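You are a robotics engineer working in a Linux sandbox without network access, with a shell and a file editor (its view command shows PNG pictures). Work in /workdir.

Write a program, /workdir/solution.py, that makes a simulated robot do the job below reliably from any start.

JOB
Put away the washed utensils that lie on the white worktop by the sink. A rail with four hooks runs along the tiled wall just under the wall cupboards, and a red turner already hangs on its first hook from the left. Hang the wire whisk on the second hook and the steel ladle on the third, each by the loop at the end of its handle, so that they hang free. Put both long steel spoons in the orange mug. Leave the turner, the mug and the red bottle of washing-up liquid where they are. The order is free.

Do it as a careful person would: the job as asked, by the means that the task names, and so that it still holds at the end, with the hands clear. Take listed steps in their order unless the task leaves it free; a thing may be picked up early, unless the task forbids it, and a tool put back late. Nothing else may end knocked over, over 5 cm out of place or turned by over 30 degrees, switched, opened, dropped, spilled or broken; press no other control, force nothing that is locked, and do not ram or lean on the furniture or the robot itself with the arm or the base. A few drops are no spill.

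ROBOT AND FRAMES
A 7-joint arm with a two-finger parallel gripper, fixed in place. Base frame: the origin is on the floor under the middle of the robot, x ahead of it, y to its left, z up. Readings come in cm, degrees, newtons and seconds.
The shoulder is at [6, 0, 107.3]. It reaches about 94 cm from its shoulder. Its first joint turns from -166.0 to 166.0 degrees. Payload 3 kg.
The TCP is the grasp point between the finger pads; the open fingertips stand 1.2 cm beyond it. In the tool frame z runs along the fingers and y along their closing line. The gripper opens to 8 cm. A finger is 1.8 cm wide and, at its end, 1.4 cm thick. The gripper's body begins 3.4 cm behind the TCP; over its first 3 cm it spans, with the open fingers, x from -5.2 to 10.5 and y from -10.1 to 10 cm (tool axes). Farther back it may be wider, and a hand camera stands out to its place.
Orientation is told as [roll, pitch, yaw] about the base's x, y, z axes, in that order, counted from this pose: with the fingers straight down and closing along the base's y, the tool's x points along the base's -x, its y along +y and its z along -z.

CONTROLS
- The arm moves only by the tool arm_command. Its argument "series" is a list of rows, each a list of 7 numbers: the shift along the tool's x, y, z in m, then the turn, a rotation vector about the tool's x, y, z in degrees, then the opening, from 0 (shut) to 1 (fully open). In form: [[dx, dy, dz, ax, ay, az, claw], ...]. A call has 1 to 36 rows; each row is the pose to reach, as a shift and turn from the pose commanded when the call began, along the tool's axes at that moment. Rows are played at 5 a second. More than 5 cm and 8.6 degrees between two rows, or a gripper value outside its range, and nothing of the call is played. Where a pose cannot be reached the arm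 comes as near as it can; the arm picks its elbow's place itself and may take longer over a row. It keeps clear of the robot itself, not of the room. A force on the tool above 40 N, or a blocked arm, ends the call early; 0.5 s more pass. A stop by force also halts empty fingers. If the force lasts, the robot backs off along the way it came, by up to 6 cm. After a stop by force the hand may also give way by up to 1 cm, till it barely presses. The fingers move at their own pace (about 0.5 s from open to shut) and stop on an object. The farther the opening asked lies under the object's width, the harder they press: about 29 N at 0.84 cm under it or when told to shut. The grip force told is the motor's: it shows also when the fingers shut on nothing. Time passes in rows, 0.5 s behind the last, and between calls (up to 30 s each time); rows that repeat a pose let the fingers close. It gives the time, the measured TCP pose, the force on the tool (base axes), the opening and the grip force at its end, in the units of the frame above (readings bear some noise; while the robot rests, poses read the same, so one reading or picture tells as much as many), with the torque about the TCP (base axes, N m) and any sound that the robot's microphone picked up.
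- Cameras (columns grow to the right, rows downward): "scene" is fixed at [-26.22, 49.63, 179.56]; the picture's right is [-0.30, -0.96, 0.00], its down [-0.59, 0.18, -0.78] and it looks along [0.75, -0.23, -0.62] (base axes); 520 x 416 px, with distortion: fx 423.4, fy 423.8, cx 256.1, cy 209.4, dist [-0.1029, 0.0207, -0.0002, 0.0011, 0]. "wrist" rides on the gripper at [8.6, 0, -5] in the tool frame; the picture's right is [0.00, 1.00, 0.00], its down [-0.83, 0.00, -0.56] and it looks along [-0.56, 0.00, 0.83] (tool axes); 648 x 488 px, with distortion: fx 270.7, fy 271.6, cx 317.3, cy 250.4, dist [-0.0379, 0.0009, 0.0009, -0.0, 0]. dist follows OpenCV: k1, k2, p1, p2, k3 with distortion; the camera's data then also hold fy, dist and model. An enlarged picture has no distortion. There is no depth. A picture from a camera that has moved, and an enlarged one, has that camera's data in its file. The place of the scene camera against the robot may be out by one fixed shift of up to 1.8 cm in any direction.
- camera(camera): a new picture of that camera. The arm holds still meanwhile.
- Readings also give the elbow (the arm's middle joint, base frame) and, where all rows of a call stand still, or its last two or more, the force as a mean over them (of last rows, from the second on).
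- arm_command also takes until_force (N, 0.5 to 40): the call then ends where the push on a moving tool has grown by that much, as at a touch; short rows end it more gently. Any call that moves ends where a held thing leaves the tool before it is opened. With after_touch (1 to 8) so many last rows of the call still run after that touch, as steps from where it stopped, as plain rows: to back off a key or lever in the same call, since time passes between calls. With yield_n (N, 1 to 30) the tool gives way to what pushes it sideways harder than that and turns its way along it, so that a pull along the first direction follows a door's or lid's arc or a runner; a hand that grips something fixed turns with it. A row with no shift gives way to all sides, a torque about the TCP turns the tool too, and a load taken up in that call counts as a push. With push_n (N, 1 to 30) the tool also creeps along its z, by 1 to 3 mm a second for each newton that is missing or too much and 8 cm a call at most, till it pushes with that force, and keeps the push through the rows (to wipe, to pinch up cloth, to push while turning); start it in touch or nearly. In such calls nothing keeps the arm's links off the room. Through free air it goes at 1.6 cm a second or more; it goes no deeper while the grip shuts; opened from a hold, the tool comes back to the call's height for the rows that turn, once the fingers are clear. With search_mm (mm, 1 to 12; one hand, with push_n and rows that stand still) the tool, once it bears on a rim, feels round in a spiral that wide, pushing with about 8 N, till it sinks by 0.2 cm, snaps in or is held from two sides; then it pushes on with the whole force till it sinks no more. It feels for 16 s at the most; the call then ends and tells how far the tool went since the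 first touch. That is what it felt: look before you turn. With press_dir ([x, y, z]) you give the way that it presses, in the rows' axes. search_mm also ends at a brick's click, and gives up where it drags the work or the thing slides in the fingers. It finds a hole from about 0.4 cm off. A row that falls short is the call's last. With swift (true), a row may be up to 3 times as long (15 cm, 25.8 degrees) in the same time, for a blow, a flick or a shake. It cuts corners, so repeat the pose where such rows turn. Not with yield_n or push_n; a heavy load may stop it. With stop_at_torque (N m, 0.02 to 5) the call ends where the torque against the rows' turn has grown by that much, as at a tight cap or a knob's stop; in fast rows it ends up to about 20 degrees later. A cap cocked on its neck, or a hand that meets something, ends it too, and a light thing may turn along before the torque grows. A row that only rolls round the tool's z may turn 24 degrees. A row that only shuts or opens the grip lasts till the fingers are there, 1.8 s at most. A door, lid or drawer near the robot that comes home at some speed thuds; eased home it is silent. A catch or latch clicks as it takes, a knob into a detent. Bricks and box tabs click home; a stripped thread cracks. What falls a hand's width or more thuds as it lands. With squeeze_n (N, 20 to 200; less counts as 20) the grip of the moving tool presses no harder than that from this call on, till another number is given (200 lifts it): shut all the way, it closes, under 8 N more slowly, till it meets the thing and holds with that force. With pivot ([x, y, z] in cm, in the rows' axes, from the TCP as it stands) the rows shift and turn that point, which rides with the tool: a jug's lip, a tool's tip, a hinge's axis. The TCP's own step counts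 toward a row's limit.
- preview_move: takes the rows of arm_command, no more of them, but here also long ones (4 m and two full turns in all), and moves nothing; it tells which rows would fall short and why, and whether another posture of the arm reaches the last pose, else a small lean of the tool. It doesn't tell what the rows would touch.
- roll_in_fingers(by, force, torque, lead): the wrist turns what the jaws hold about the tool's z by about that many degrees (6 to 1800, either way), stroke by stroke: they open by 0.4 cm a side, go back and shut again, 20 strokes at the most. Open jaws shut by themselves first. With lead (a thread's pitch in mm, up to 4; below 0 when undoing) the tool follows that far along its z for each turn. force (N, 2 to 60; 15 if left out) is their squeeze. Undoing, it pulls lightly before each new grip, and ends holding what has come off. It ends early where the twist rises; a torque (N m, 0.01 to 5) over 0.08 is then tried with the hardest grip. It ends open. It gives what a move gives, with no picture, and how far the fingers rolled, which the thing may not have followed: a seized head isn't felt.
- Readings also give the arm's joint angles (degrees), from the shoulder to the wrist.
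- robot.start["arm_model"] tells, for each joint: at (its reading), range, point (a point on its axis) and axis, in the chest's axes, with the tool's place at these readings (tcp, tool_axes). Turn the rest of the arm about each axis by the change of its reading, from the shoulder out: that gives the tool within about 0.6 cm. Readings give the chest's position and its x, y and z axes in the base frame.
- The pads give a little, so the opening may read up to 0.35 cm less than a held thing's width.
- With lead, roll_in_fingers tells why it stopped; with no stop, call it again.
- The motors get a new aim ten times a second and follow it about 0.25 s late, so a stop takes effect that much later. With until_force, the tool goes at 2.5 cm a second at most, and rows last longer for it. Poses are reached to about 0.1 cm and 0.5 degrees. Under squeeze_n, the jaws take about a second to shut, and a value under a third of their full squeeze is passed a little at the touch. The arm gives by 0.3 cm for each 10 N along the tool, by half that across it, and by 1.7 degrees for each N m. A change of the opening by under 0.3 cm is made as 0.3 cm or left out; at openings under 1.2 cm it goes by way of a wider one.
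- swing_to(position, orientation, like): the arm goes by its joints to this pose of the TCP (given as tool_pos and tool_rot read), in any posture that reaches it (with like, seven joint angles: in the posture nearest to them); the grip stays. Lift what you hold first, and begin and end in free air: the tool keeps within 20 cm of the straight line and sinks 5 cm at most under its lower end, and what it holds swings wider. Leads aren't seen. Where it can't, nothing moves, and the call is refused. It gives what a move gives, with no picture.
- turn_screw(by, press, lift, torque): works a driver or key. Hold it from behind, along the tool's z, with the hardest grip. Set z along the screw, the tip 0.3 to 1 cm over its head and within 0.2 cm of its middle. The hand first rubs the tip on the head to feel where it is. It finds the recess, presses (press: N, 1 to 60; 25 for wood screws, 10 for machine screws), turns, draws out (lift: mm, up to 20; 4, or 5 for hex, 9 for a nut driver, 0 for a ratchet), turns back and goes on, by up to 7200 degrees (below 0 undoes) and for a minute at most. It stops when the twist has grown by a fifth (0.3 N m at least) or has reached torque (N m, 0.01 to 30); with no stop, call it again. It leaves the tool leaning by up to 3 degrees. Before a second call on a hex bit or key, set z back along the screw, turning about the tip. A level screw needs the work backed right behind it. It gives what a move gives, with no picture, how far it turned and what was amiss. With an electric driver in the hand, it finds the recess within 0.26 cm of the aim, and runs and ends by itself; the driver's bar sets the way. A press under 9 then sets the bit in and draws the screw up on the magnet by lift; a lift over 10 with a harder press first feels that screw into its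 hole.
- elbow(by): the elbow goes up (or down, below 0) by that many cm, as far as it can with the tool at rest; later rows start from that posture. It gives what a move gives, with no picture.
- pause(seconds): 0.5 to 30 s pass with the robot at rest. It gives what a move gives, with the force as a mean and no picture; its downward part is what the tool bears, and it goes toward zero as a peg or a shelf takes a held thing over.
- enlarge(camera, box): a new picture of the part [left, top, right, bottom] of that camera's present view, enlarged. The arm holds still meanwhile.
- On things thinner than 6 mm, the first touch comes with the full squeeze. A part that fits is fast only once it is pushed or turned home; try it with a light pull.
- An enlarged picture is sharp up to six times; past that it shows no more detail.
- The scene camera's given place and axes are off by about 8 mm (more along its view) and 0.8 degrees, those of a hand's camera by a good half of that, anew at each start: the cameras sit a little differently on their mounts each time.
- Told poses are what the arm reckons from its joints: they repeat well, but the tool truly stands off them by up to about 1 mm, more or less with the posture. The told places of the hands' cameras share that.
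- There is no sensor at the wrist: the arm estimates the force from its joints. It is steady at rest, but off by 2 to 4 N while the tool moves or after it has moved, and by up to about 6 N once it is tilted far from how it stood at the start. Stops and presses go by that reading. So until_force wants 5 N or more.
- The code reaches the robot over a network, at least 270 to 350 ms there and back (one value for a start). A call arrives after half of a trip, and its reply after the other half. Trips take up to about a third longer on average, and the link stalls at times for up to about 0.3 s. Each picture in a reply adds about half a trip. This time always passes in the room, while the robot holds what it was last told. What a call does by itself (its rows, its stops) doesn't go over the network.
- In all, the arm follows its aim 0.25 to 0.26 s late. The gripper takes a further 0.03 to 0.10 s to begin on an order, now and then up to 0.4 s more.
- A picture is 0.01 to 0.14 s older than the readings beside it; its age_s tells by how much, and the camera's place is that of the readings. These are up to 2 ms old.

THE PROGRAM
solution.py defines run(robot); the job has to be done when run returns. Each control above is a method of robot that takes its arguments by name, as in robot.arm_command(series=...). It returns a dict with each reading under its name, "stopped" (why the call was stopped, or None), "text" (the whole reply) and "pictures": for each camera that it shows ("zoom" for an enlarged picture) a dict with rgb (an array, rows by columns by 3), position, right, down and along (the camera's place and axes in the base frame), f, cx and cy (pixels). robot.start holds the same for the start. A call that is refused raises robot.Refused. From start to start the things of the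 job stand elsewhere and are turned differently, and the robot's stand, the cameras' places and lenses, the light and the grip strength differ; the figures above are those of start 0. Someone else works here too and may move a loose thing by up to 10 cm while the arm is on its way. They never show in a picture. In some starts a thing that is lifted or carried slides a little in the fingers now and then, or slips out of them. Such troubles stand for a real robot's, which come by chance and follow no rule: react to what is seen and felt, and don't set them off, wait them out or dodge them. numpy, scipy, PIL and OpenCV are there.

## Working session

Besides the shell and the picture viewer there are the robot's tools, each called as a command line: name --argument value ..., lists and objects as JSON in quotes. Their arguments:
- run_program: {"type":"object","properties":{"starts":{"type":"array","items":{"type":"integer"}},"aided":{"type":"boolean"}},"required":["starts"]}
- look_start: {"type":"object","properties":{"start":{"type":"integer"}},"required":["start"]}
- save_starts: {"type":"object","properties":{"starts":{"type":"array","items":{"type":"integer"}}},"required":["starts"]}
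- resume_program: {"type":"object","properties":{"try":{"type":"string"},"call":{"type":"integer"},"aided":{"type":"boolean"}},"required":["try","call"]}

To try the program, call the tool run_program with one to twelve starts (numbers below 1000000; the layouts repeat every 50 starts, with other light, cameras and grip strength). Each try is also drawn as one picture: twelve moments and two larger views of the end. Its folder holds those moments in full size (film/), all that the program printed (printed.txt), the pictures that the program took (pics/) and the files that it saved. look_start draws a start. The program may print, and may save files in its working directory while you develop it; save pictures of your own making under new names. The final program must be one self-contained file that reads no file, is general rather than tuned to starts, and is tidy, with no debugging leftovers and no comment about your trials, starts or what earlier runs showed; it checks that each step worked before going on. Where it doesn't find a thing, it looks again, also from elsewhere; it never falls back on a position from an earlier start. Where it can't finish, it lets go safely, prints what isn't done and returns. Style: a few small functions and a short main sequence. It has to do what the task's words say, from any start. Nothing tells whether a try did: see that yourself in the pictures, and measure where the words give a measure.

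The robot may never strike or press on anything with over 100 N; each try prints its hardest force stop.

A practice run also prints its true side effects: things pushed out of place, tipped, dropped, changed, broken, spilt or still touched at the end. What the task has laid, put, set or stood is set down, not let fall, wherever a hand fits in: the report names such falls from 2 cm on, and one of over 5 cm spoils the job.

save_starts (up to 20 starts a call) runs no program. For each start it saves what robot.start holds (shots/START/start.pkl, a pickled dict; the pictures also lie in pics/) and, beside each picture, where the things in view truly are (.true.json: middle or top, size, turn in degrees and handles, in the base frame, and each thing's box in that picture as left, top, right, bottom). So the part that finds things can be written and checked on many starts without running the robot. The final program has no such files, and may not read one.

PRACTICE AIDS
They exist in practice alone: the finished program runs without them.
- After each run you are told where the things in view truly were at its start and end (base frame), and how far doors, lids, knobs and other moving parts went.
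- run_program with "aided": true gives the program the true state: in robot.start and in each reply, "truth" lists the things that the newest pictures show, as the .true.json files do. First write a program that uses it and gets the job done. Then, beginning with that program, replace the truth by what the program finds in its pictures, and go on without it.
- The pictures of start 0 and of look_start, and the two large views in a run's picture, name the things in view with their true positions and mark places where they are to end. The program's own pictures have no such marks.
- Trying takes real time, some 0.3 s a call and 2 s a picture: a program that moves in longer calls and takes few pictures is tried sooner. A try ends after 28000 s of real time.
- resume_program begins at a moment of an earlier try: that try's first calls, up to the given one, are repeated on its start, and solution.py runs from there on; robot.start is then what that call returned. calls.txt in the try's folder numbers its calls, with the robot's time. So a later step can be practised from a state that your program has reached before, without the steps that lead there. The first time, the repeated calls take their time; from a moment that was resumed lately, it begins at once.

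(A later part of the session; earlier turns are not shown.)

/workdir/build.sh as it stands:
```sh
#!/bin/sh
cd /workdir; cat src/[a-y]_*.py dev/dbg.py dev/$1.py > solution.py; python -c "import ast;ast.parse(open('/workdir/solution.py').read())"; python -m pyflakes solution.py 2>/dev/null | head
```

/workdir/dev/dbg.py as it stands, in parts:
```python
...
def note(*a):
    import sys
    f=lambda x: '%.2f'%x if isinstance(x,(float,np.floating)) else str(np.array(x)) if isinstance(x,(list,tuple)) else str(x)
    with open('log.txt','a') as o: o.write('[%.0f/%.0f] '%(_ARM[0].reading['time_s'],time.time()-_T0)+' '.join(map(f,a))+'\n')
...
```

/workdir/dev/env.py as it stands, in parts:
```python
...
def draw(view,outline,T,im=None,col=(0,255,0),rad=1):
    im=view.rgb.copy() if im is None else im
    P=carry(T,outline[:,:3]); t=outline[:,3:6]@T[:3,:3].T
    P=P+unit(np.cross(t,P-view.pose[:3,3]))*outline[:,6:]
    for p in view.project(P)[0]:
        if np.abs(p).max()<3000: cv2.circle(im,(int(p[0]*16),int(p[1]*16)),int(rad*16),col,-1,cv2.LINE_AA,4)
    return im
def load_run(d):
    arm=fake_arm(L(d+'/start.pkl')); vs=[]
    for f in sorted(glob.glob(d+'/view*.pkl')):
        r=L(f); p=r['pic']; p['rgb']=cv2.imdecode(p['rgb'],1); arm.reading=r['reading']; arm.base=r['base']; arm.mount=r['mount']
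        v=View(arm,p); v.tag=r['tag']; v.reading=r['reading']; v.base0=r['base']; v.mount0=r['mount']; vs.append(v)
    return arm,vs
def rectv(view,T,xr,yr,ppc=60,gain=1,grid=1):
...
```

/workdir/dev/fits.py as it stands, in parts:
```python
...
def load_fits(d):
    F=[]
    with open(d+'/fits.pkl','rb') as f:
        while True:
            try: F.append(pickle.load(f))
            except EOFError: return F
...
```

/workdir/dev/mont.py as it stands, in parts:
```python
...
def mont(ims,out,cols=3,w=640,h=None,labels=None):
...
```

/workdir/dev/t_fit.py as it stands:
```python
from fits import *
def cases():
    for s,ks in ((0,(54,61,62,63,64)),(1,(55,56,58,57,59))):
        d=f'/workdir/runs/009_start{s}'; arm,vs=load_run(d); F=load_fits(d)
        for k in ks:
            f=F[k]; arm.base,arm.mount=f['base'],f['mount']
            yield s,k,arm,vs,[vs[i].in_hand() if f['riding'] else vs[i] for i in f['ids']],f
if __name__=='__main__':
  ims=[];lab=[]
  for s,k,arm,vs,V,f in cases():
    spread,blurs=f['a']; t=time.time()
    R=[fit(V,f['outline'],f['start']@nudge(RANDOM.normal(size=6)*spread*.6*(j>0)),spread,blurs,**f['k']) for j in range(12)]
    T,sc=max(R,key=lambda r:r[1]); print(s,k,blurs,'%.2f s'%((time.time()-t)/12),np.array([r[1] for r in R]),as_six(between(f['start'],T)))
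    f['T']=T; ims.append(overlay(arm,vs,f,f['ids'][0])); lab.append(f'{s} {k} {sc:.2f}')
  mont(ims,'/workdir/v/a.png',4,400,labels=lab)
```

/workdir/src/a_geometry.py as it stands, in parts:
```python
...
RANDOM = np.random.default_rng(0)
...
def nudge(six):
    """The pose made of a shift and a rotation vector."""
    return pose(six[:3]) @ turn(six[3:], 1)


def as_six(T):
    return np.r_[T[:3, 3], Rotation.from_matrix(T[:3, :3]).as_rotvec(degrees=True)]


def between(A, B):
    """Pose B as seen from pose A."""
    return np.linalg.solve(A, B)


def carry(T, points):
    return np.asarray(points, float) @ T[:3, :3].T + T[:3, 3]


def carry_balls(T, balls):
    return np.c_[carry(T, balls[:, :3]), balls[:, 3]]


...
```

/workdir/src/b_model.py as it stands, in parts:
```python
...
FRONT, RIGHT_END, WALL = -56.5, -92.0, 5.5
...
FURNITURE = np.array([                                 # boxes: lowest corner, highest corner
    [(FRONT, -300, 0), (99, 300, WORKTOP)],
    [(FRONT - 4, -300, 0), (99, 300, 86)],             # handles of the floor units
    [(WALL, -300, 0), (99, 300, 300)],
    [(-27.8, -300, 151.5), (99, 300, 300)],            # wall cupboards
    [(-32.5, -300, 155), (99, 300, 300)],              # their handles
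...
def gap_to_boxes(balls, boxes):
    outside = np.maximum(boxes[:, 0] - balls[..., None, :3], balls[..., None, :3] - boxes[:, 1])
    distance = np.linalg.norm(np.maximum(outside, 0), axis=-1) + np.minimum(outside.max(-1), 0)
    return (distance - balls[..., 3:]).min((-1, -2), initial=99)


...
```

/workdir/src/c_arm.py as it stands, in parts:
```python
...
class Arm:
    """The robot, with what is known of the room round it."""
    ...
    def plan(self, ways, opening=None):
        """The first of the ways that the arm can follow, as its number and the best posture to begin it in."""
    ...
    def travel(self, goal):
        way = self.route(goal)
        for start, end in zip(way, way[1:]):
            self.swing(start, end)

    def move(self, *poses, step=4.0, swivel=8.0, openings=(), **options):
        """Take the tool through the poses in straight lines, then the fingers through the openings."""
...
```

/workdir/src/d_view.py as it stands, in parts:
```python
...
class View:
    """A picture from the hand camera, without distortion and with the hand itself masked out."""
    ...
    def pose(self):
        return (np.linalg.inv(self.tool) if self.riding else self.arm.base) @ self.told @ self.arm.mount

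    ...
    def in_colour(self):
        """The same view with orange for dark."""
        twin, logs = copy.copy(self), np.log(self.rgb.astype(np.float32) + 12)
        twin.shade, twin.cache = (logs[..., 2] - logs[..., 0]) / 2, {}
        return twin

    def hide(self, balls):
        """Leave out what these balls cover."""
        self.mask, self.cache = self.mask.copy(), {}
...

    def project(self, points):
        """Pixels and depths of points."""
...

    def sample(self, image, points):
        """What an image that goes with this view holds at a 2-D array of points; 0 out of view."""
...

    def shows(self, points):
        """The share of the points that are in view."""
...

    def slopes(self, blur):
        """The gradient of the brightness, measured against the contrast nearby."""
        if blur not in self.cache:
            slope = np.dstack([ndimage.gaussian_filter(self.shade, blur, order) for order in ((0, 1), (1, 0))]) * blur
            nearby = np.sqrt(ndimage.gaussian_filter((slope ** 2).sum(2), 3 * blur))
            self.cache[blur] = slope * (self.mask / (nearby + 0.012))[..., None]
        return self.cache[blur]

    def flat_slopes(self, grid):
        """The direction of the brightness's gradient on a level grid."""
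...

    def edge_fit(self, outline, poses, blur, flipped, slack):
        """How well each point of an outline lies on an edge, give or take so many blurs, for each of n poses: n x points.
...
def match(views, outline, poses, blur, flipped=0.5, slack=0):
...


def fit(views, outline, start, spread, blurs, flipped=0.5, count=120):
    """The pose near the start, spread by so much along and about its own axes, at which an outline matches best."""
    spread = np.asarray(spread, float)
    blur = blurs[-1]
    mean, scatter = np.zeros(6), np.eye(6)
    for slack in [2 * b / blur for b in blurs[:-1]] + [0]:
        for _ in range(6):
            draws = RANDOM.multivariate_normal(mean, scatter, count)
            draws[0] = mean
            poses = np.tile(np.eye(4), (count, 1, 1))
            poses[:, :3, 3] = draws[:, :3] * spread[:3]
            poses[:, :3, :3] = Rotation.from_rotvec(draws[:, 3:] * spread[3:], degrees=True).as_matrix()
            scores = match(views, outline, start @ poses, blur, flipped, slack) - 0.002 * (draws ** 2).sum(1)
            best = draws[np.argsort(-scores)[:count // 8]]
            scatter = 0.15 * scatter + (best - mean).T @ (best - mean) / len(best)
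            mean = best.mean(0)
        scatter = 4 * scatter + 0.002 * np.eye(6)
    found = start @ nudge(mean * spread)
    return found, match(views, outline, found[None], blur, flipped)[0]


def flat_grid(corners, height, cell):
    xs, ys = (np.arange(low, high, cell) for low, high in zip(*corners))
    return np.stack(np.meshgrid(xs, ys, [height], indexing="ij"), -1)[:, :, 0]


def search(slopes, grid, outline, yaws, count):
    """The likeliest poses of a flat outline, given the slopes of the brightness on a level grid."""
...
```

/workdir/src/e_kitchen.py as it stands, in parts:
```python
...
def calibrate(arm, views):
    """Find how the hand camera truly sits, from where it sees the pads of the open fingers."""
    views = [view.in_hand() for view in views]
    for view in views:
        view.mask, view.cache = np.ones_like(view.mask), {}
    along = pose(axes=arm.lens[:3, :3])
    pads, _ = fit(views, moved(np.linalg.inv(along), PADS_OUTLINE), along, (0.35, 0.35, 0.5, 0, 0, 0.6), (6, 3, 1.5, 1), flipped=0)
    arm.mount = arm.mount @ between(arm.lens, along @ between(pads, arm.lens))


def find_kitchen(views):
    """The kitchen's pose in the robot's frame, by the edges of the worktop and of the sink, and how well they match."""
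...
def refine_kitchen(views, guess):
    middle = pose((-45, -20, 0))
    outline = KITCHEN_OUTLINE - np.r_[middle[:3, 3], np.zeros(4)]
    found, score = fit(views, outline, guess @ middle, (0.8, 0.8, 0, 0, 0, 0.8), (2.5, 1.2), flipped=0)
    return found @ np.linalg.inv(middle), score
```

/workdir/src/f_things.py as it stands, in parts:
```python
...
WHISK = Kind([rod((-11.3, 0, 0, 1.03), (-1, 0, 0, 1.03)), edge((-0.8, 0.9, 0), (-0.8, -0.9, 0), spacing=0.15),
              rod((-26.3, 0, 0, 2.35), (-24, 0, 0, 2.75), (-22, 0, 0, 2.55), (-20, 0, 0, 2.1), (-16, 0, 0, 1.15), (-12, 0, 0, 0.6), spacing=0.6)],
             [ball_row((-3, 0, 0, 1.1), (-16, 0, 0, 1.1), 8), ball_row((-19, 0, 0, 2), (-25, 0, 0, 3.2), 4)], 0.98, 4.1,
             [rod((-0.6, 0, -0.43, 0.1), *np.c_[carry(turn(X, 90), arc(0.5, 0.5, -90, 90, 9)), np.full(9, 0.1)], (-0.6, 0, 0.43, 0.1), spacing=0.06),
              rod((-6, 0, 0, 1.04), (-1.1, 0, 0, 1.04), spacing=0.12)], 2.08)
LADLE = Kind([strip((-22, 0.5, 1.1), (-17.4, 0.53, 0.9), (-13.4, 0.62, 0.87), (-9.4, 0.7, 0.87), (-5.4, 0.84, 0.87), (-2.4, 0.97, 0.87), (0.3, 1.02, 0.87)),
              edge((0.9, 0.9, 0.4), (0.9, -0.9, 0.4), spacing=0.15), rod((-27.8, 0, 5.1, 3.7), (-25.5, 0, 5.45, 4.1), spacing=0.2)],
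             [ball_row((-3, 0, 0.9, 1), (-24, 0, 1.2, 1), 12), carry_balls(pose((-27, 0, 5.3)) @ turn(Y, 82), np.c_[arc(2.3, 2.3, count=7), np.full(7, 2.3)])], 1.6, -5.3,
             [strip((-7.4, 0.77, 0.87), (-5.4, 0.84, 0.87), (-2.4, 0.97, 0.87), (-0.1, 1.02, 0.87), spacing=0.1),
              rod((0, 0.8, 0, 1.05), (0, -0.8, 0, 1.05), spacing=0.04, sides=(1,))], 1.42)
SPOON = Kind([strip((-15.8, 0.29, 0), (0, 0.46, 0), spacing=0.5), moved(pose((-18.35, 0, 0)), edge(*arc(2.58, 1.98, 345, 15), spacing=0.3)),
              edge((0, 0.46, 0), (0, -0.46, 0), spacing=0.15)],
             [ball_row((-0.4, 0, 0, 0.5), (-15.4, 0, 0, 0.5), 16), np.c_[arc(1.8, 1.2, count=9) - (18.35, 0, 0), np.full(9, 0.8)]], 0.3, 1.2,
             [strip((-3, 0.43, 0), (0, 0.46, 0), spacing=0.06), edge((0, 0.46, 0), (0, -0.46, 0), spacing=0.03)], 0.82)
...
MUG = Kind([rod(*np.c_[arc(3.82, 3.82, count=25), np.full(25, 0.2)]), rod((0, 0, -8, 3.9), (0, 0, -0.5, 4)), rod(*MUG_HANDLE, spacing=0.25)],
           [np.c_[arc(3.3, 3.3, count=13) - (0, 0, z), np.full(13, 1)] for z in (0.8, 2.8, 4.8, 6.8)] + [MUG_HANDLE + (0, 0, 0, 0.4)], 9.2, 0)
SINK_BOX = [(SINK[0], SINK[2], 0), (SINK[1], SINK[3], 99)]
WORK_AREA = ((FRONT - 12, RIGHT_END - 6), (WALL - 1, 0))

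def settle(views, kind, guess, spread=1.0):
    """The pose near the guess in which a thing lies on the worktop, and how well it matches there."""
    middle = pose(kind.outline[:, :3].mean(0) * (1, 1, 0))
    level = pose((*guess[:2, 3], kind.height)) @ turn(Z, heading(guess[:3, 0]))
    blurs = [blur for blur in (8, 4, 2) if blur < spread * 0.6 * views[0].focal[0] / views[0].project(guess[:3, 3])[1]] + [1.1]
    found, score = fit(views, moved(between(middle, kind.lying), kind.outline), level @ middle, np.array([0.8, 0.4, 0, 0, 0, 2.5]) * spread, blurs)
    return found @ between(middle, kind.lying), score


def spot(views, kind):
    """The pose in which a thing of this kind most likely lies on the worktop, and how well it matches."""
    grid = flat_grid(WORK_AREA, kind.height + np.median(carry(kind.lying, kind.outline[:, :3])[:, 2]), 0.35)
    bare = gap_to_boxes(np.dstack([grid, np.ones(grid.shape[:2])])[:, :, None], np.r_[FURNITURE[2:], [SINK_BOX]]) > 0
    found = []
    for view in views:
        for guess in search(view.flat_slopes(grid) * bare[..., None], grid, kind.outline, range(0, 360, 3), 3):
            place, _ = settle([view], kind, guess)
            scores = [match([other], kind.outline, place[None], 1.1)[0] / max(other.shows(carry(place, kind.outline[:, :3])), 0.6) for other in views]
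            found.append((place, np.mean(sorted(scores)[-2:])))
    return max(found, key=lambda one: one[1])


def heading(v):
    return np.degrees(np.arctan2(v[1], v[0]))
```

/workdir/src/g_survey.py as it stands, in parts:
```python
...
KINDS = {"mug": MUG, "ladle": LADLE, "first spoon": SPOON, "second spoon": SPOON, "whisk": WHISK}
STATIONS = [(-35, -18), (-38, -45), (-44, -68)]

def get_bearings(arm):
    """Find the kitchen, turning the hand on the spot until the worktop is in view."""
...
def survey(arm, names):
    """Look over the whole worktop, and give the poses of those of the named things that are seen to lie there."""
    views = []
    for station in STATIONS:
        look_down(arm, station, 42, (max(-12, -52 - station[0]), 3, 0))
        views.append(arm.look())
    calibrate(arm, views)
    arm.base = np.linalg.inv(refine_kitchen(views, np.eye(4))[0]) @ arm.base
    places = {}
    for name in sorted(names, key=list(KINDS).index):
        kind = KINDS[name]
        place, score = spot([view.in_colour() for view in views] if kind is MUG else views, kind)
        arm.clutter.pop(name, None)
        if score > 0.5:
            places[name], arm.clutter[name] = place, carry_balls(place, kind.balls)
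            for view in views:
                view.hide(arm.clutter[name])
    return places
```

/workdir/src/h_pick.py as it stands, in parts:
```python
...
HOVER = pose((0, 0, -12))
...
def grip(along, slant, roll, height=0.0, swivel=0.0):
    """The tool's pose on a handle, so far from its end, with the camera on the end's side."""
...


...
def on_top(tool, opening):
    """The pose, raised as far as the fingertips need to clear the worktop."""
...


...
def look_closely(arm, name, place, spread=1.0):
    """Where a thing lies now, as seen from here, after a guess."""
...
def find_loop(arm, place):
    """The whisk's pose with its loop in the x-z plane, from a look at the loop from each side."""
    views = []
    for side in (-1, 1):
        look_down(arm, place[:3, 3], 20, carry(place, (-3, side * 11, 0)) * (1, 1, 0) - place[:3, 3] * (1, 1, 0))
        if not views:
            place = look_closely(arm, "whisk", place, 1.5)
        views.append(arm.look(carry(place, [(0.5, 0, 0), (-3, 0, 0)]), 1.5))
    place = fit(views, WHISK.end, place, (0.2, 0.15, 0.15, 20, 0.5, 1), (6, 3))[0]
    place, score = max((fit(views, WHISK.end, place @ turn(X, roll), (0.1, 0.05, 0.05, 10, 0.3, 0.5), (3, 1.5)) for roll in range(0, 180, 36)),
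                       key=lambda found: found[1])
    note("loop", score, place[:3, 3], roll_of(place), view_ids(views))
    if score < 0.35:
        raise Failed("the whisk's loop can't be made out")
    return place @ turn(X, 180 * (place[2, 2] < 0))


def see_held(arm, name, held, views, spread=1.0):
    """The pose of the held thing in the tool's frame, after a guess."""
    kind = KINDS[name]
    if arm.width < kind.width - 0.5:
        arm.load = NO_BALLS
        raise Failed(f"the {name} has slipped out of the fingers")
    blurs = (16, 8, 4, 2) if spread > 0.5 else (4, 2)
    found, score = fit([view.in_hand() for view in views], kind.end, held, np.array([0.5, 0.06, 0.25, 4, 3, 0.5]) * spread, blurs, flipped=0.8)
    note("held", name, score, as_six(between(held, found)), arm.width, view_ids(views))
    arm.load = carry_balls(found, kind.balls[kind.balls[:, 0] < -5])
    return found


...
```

View /workdir/v/a.png

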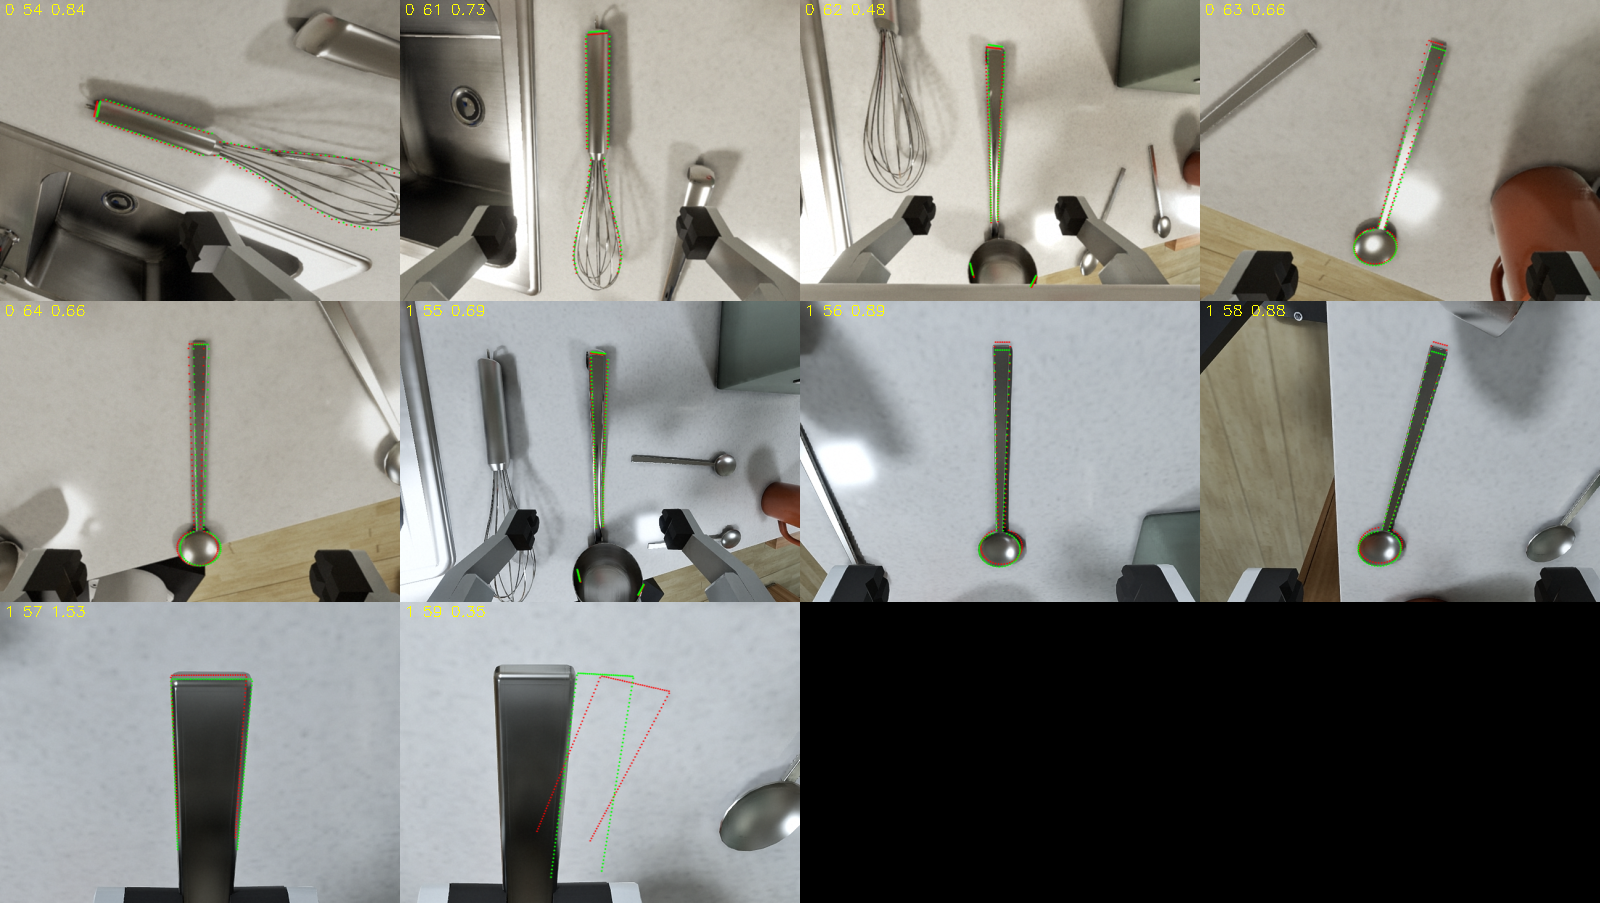

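```bash
cd /workdir/dev; cat > t_fit2.py <<'EOF'
from t_fit import *
ims=[]
for s,k,arm,vs,V,f in cases():
    if (s,k) not in ((0,62),(1,55)): continue
    T=f['T']@pose((0,0,.87))
    ims.append(rectv(V[0],T,(-24,3),(-2.5,2.5),58,1.3))
    print(s,as_six(between(V[0].pose,T)))
d='/workdir/runs/009_start0'; arm,vs=load_run(d); F=load_fits(d)
T=F[62]['T']@pose((0,0,.87))
for i in (1,2): ims.append(rectv(vs[i],T,(-24,3),(-2.5,2.5),58,1.3))
from PIL import Image
Image.fromarray(np.vstack(ims)).save('/workdir/v/a.png')
EOF
python t_fit2.py
```

```text
0 [   0.21    0.01   19.08 -113.76  118.54   -7.81]
1 [   0.1     1.38   18.97 -115.    117.7    -8.82]
```

View /workdir/v/a.png

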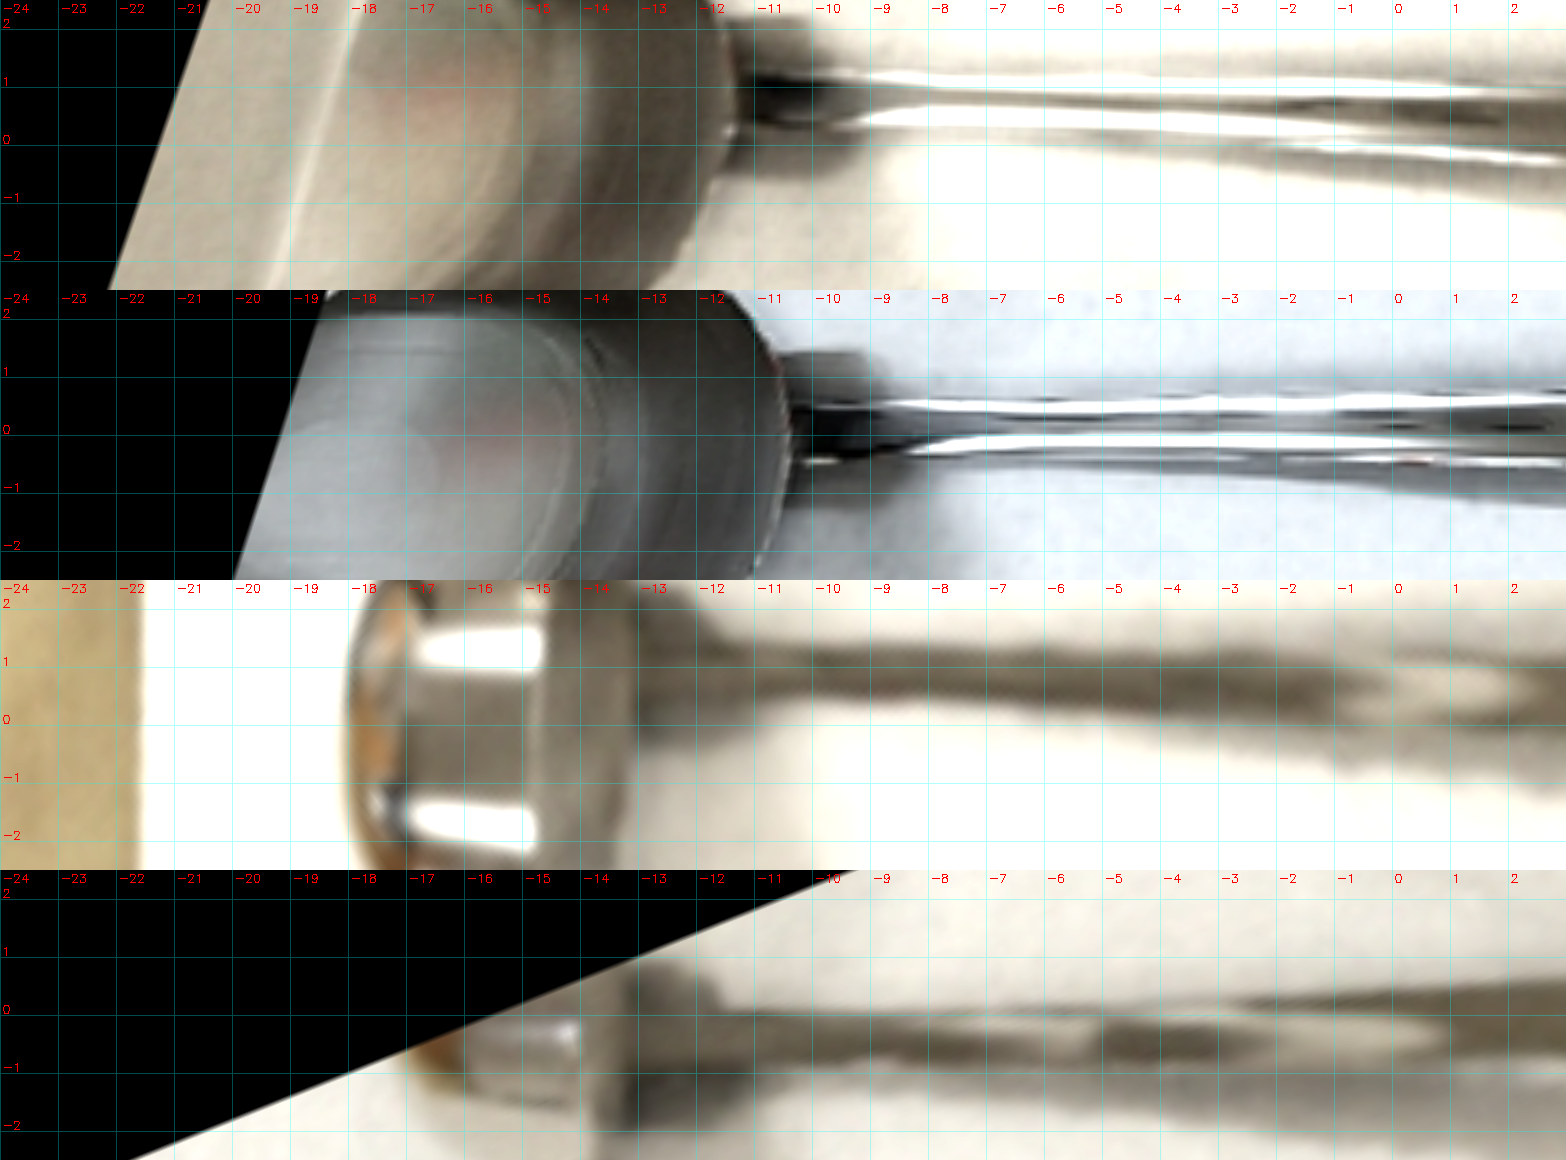

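```bash
cd /workdir && python - <<'EOF'
s=open('src/d_view.py').read()
s=s.replace('''        """The gradient of the brightness, measured against the contrast nearby."""
        if blur not in self.cache:
            slope = np.dstack([ndimage.gaussian_filter(self.shade, blur, order) for order in ((0, 1), (1, 0))]) * blur
''','''        """The gradient of the brightness less its soft part, which shadows make, measured against the contrast nearby."""
        if blur not in self.cache:
            sharp = self.shade - ndimage.gaussian_filter(self.shade, 2.5 * blur)
            slope = np.dstack([ndimage.gaussian_filter(sharp, blur, order) for order in ((0, 1), (1, 0))]) * blur * 1.5
''')
open('src/d_view.py','w').write(s)
EOF
cd dev; python t_fit.py | cut -c1-170
```

```text
0 54 [8, 4, 2, 1.1] 0.09 s [0.79 0.79 0.79 0.79 0.79 0.79 0.79 0.79 0.79 0.79 0.79 0.79] [-0.27 -0.12  0.    0.    0.    0.08]
0 61 [8, 4, 2, 1.1] 0.08 s [0.66 0.65 0.66 0.66 0.66 0.66 0.66 0.66 0.66 0.66 0.66 0.66] [ 0.16 -0.07  0.    0.    0.   -0.3 ]
0 62 [8, 4, 2, 1.1] 0.11 s [0.47 0.47 0.47 0.47 0.47 0.47 0.47 0.47 0.47 0.47 0.44 0.47] [ 0.28 -0.09  0.    0.    0.   -0.79]
0 63 [8, 4, 2, 1.1] 0.09 s [0.7 0.7 0.7 0.7 0.7 0.7 0.7 0.7 0.7 0.7 0.7 0.7] [-0.25 -0.1   0.    0.    0.   -0.82]
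0 64 [8, 4, 2, 1.1] 0.09 s [0.47 0.59 0.51 0.59 0.59 0.61 0.55 0.59 0.59 0.59 0.47 0.55] [-0.01 -0.28  0.    0.    0.   -0.02]
1 55 [8, 4, 2, 1.1] 0.11 s [0.48 0.43 0.44 0.43 0.57 0.53 0.44 0.44 0.41 0.41 0.45 0.53] [-0.08  0.09  0.    0.    0.    0.56]
1 56 [8, 4, 2, 1.1] 0.09 s [0.79 0.76 0.61 0.78 0.71 0.76 0.8  0.79 0.86 0.57 0.72 0.75] [-0.44  0.1   0.    0.    0.   -0.45]
1 58 [8, 4, 2, 1.1] 0.09 s [0.89 0.89 0.89 0.89 0.89 0.89 0.89 0.89 0.81 0.89 0.89 0.89] [-0.52 -0.04  0.    0.    0.    0.02]
1 57 (16, 8, 4, 2) 0.10 s [0.92 0.92 1.23 1.1  1.25 1.05 1.4  1.23 0.97 0.92 1.01 1.4 ] [ 0.24 -0.03  0.43 -0.03 -0.74 -0.59]
1 59 (16, 8, 4, 2) 0.10 s [0.14 0.13 0.14 0.12 0.14 0.08 0.14 0.13 0.13 0.1  0.13 0.13] [-0.55 -0.   -0.42  4.97  4.44  0.8 ]
```

```bash
cd /workdir && python - <<'EOF'
s=open('src/d_view.py').read()
old=s[s.index("def fit(views"):s.index("def flat_grid")]
new='''def nudges(sixes):
    poses = np.tile(np.eye(4), (len(sixes), 1, 1))
    poses[:, :3, 3], poses[:, :3, :3] = sixes[:, :3], Rotation.from_rotvec(sixes[:, 3:], degrees=True).as_matrix()
    return poses


def fit(views, outline, start, spread, blur=1.1, flipped=0.5, tries=4):
    """The pose near the start, spread by so much along and about its own axes, at which an outline matches best."""
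    spread, found = np.asarray(spread, float), []
    pixels = [views[0].project(carry(start @ T, outline[::5, :3]))[0] for T in nudges(RANDOM.normal(0, spread, (20, 6)))]
    widest = np.clip(2 * np.median(np.linalg.norm(np.std(pixels, 0), axis=1)) / blur, 2, 16)
    for attempt in range(tries):
        mean, scatter = RANDOM.normal(0, 0.5 * (attempt > 0), 6), np.eye(6)
        for slack in [*np.geomspace(widest, 2, int(np.log2(widest)))[attempt % 2:], 0]:
            for _ in range(6):
                draws = np.vstack([mean, RANDOM.multivariate_normal(mean, scatter, 120)])
                scores = match(views, outline, start @ nudges(draws * spread), blur, flipped, slack) - 0.002 * (draws ** 2).sum(1)
                best = draws[np.argsort(-scores)[:15]]
                scatter = 0.15 * scatter + (best - mean).T @ (best - mean) / len(best)
                mean = best.mean(0)
            scatter = 4 * scatter + 0.002 * np.eye(6)
        found.append((start @ nudge(best[0] * spread), scores.max()))
    return max(found, key=lambda one: one[1])


'''
s=s.replace(old,new)
open('src/d_view.py','w').write(s)
s=open('src/e_kitchen.py').read()
s=s.replace("(0.35, 0.35, 0.5, 0, 0, 0.6), (6, 3, 1.5, 1), flipped=0)","(0.35, 0.35, 0.5, 0, 0, 0.6), flipped=0)")
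s=s.replace("(0.8, 0.8, 0, 0, 0, 0.8), (2.5, 1.2), flipped=0)","(0.8, 0.8, 0, 0, 0, 0.8), flipped=0, tries=1)")
open('src/e_kitchen.py','w').write(s)
s=open('src/f_things.py').read()
s=s.replace("def settle(views, kind, guess, spread=1.0):","def settle(views, kind, guess, spread=1.0, tries=4):")
s=s.replace("    blurs = [blur for blur in (8, 4, 2) if blur < spread * 0.6 * views[0].focal[0] / views[0].project(guess[:3, 3])[1]] + [1.1]\n","")
s=s.replace("* spread, blurs)","* spread, tries=tries)")
old=s[s.index("            place, _ = settle([view], kind, guess)"):s.index("    return max(found, key=lambda one: one[1])\n\n\ndef heading")]
new='''            place, _ = settle([view], kind, guess, 0.6, 1)
            shown = np.array([other.shows(carry(place, kind.outline[:, :3])) for other in views])
            scores = np.array([match([other], kind.outline, place[None], 1.1, slack=1)[0] for other in views])
            found.append((place, scores @ shown ** 2 / max((shown ** 3).sum(), 1.15)))
'''
s=s.replace(old,new)
open('src/f_things.py','w').write(s)
s=open('src/h_pick.py').read()
s=s.replace("(0.2, 0.15, 0.15, 20, 0.5, 1), (6, 3))","(0.2, 0.15, 0.15, 20, 0.5, 1), 2, tries=2)")
s=s.replace("(0.1, 0.05, 0.05, 10, 0.3, 0.5), (3, 1.5))","(0.1, 0.05, 0.05, 10, 0.3, 0.5), 1.5, tries=1)")
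s=s.replace("    blurs = (16, 8, 4, 2) if spread > 0.5 else (4, 2)\n","").replace("* spread, blurs, flipped=0.8)","* spread, 2, flipped=0.8)")
open('src/h_pick.py','w').write(s)
EOF
cat > dev/t_surv.py <<'EOF'
from fits import *
import sys
for d in sys.argv[1:]:
    arm,vs=load_run(d); views=[v for v in vs if v.tag=='survey'][:3]; s=int(d.split('start')[1])%50
    arm.mount=np.eye(4); calibrate(arm,vs[:1]); m0=as_six(arm.mount); calibrate(arm,views)
    k,sc=find_kitchen(vs[:1]) if 0 else (None,0)
    arm.base=views[0].base0; K,sc=refine_kitchen(views,np.eye(4)); arm.base=np.linalg.inv(K)@arm.base
    print(d,m0,as_six(arm.mount),'kitchen',as_six(K),'%.2f'%sc)
    for name,kind in KINDS.items():
        t=time.time(); place,score=spot([v.in_colour() for v in views] if kind is MUG else views,kind)
        print('  ',name,place[:2,3],'%.0f %.2f  %.1fs'%(heading(place[:3,0]),score,time.time()-t))
        for v in views: v.hide(carry_balls(place,kind.balls))
    print('   false:',['%.2f'%spot([v.in_colour() for v in views] if kind is MUG else views,kind)[1] for kind in (MUG,LADLE,SPOON,WHISK)])
EOF
cd dev; python t_surv.py ../runs/009_start0 ../runs/009_start1 ../runs/009_start6
```

```text
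../runs/009_start0 [ 0.23  0.35  0.12  0.   -0.   -0.03] [ 0.11  0.35  0.18 -0.   -0.   -0.23] kitchen [-0.25  0.17  0.    0.    0.    0.7 ] 0.35
   mug [-39.53 -68.99] -173 0.74  3.5s
   ladle [-22.93 -23.98] -0 0.99  4.8s
   first spoon [-34.52 -54.69] 19 1.05  3.9s
   second spoon [-38.42 -48.54] -23 1.03  4.2s
   whisk [ -9.58 -13.29] 5 0.68  4.5s
   false: ['0.18', '0.71', '0.48', '0.55']
../runs/009_start1 [-0.22 -0.26  0.33  0.    0.    0.16] [-0.23 -0.14  0.4   0.    0.   -0.27] kitchen [-0.06  0.26  0.    0.    0.    0.46] 0.40
   mug [-46.12 -63.16] 173 0.82  4.1s
   ladle [-22.68 -23.86] 0 0.98  5.2s
   first spoon [-35.29 -29.3 ] 83 1.05  4.1s
   second spoon [-49.97 -32.76] 82 0.93  4.1s
   whisk [-57.39 -68.01] 90 0.62  4.2s
   false: ['0.16', '0.83', '0.49', '0.59']
../runs/009_start6 [ 0.04 -0.36  0.34  0.   -0.    0.18] [-0.03 -0.19  0.41  0.    0.    0.16] kitchen [ 0.31 -0.17  0.    0.    0.    0.13] 0.32
   mug [-50.51 -71.69] 97 0.80  3.8s
   ladle [-22.85 -24.09] -0 1.02  4.4s
   first spoon [-28.17 -32.76] 76 1.07  3.8s
   second spoon [-40.1  -40.14] 28 0.95  3.9s
   whisk [-22.64 -12.81] 0 0.57  4.3s
   false: ['0.18', '0.81', '0.54', '0.55']
```

```bash
cd /workdir && python - <<'EOF'
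s=open('src/f_things.py').read()
old=s[s.index("def spot(views, kind):"):s.index("def heading")]
new='''def likeness(views, kind, place):
    """How well a thing in this pose agrees with the views; the weakest quarter of its outline counts most."""
    outline = kind.outline
    shown = sum(view.sample(view.mask, carry(place, outline[None, :, :3]))[0].astype(float) for view in views)
    scores = sum(view.edge_fit(outline, place[None], 1.1, 0.5, 1)[0] for view in views) / np.maximum(shown, 1)
    left = outline[:, 1] + outline[:, 3] * outline[:, 6] > 0
    quarters = 2 * left + (outline[:, 0] > np.median(outline[:, 0]))
    return (scores.mean() + min(scores[quarters == k].mean() for k in range(4))) / 2


def spot(views, kind):
    """The pose in which a thing of this kind most likely lies on the worktop, and how well it matches."""
    grid = flat_grid(WORK_AREA, kind.height + np.median(carry(kind.lying, kind.outline[:, :3])[:, 2]), 0.35)
    bare = gap_to_boxes(np.dstack([grid, np.ones(grid.shape[:2])])[:, :, None], np.r_[FURNITURE[2:], [SINK_BOX]]) > 0
    bare &= (np.abs(grid[..., 0] - FRONT) > 1) & (grid[..., 1] > RIGHT_END + 1)
    found = [settle([view], kind, guess, 0.6, 1)[0] for view in views
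             for guess in search(view.flat_slopes(grid) * bare[..., None], grid, kind.outline, range(0, 360, 3), 3)]
    return max(((place, likeness(views, kind, place)) for place in found), key=lambda one: one[1])


'''
s=s.replace(old,new)
open('src/f_things.py','w').write(s)
s=open('src/g_survey.py').read()
s=s.replace("STATIONS = [(-35, -18), (-38, -45), (-44, -68)]","STATIONS = [(-22, -16), (-38, -24), (-38, -48), (-44, -68)]").replace("score > 0.5:","score > 0.4:")
open('src/g_survey.py','w').write(s)
EOF
cd dev; sed -i "s/=='survey'\]\[:3\]/=='survey'][:4]/" t_surv.py; python t_surv.py ../runs/009_start0 ../runs/009_start1 ../runs/009_start6
```

```text
../runs/009_start0 [ 0.23  0.35  0.12  0.   -0.   -0.03] [ 0.11  0.35  0.18 -0.   -0.   -0.23] kitchen [-0.25  0.17  0.    0.    0.    0.7 ] 0.35
   mug [-39.53 -68.99] -173 0.72  3.5s
   ladle [-22.99 -23.92] 0 0.79  4.6s
   first spoon [-34.52 -54.69] 19 0.99  3.9s
   second spoon [-38.42 -48.54] -23 0.93  3.8s
   whisk [ -9.65 -13.07] 5 0.55  4.2s
   false: ['0.13', '0.35', '0.34', '0.24']
../runs/009_start1 [-0.22 -0.26  0.33 -0.    0.    0.16] [-0.23 -0.14  0.4  -0.   -0.   -0.27] kitchen [-0.01  0.26  0.    0.    0.    0.42] 0.40
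   mug [-46.12 -63.16] 173 0.76  3.2s
   ladle [-23.24 -23.87] 0 0.81  4.5s
   first spoon [-35.22 -29.57] 83 0.81  3.6s
   second spoon [-49.99 -32.81] 83 0.73  3.6s
   whisk [-22.97 -12.64] 0 0.48  3.9s
   false: ['0.12', '0.62', '0.28', '0.24']
../runs/009_start6 [ 0.04 -0.36  0.34  0.   -0.    0.18] [-0.03 -0.19  0.41  0.    0.    0.16] kitchen [ 0.31 -0.17  0.    0.    0.    0.13] 0.32
   mug [-50.51 -71.69] 97 0.76  2.9s
   ladle [-22.85 -24.09] -0 0.80  4.0s
   first spoon [-40.09 -40.14] 28 0.80  3.3s
   second spoon [-28.09 -32.6 ] 75 0.78  3.7s
   whisk [-22.64 -12.8 ] 0 0.50  4.0s
   false: ['0.12', '0.64', '0.33', '0.25']
```

```bash
cd /workdir && cat > dev/t_surv2.py <<'EOF'
from fits import *
ims=[]
for d in sys.argv[1:]:
    arm,vs=load_run(d); views=[v for v in vs if v.tag=='survey'][:4]; F=load_fits(d); arm.base,arm.mount=F[-1]['base'],F[-1]['mount']
    P=[]
    for kind in (LADLE,WHISK):
        place,score=spot(views,kind); P.append((kind,place))
        for v in views: v.hide(carry_balls(place,kind.balls))
    place,score=spot(views,LADLE); print(place[:3,3],score); P.append((LADLE,place))
    for v in views:
        im=None
        for kind,T in P: im=draw(v,kind.outline,T,im,rad=.6)
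        ims.append(im)
mont(ims,'/workdir/v/a.png',3,540)
EOF
cd dev; python t_surv2.py ../runs/009_start1
cat > ex8.py <<'EOF'
def truth(arm,name):
    c=arm.robot.camera(camera='wrist'); View(arm,c['pictures']['wrist'])
    return [(carry(arm.base,t['centre']).round(1).tolist(),t['yaw'],t.get('tilt')) for t in c.get('truth',[]) if t['name']==name]
def run(robot):
    import traceback
    arm=Arm(robot); get_bearings(arm); places=survey(arm,['mug','ladle','whisk'])
    for name,trials in (('whisk',((8,20),)),('ladle',((17,0),(14,10),(11.5,20),(8.5,20)))):
      kind=KINDS[name]; place=places[name]; del arm.clutter[name]
      for along,slant in trials:
        try:
            hold=grip(along,slant,0,0.87 if kind is LADLE else 0)@pose(.75*Z); opening=3.6
            tool=on_top(place@hold,opening)
            arm.travel(arm.plan([[tool@HOVER,tool]],opening)[1])
            place=look_closely(arm,name,place,0.6); del arm.clutter[name]; tool=on_top(place@hold,opening); arm.opening=opening
            arm.move(tool@HOVER,tool@pose(-3*Z)); arm.move(tool,step=1,until_force=12); arm.move(openings=(0,0,0))
            note(name,along,slant,'raised',as_six(between(place@hold,arm.tool))[:3],arm.width,arm.reading['grip_force'],truth(arm,name))
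            for h in (1,3,6,10):
                arm.move(pose(h*Z)@tool,step=.7); note('  ',h,arm.width,truth(arm,name))
            arm.move(tool,step=.7,until_force=8); arm.move(openings=[opening]*3); arm.move(arm.aim@HOVER,openings=[8])
        except Failed as e:
            note(e); arm.move(pose(10*Z)@arm.aim,openings=[8]); break
EOF
cd ..; ./build.sh ex8
```

```text
[-51.86 -52.58  92.6 ] 0.43416978873159334
```

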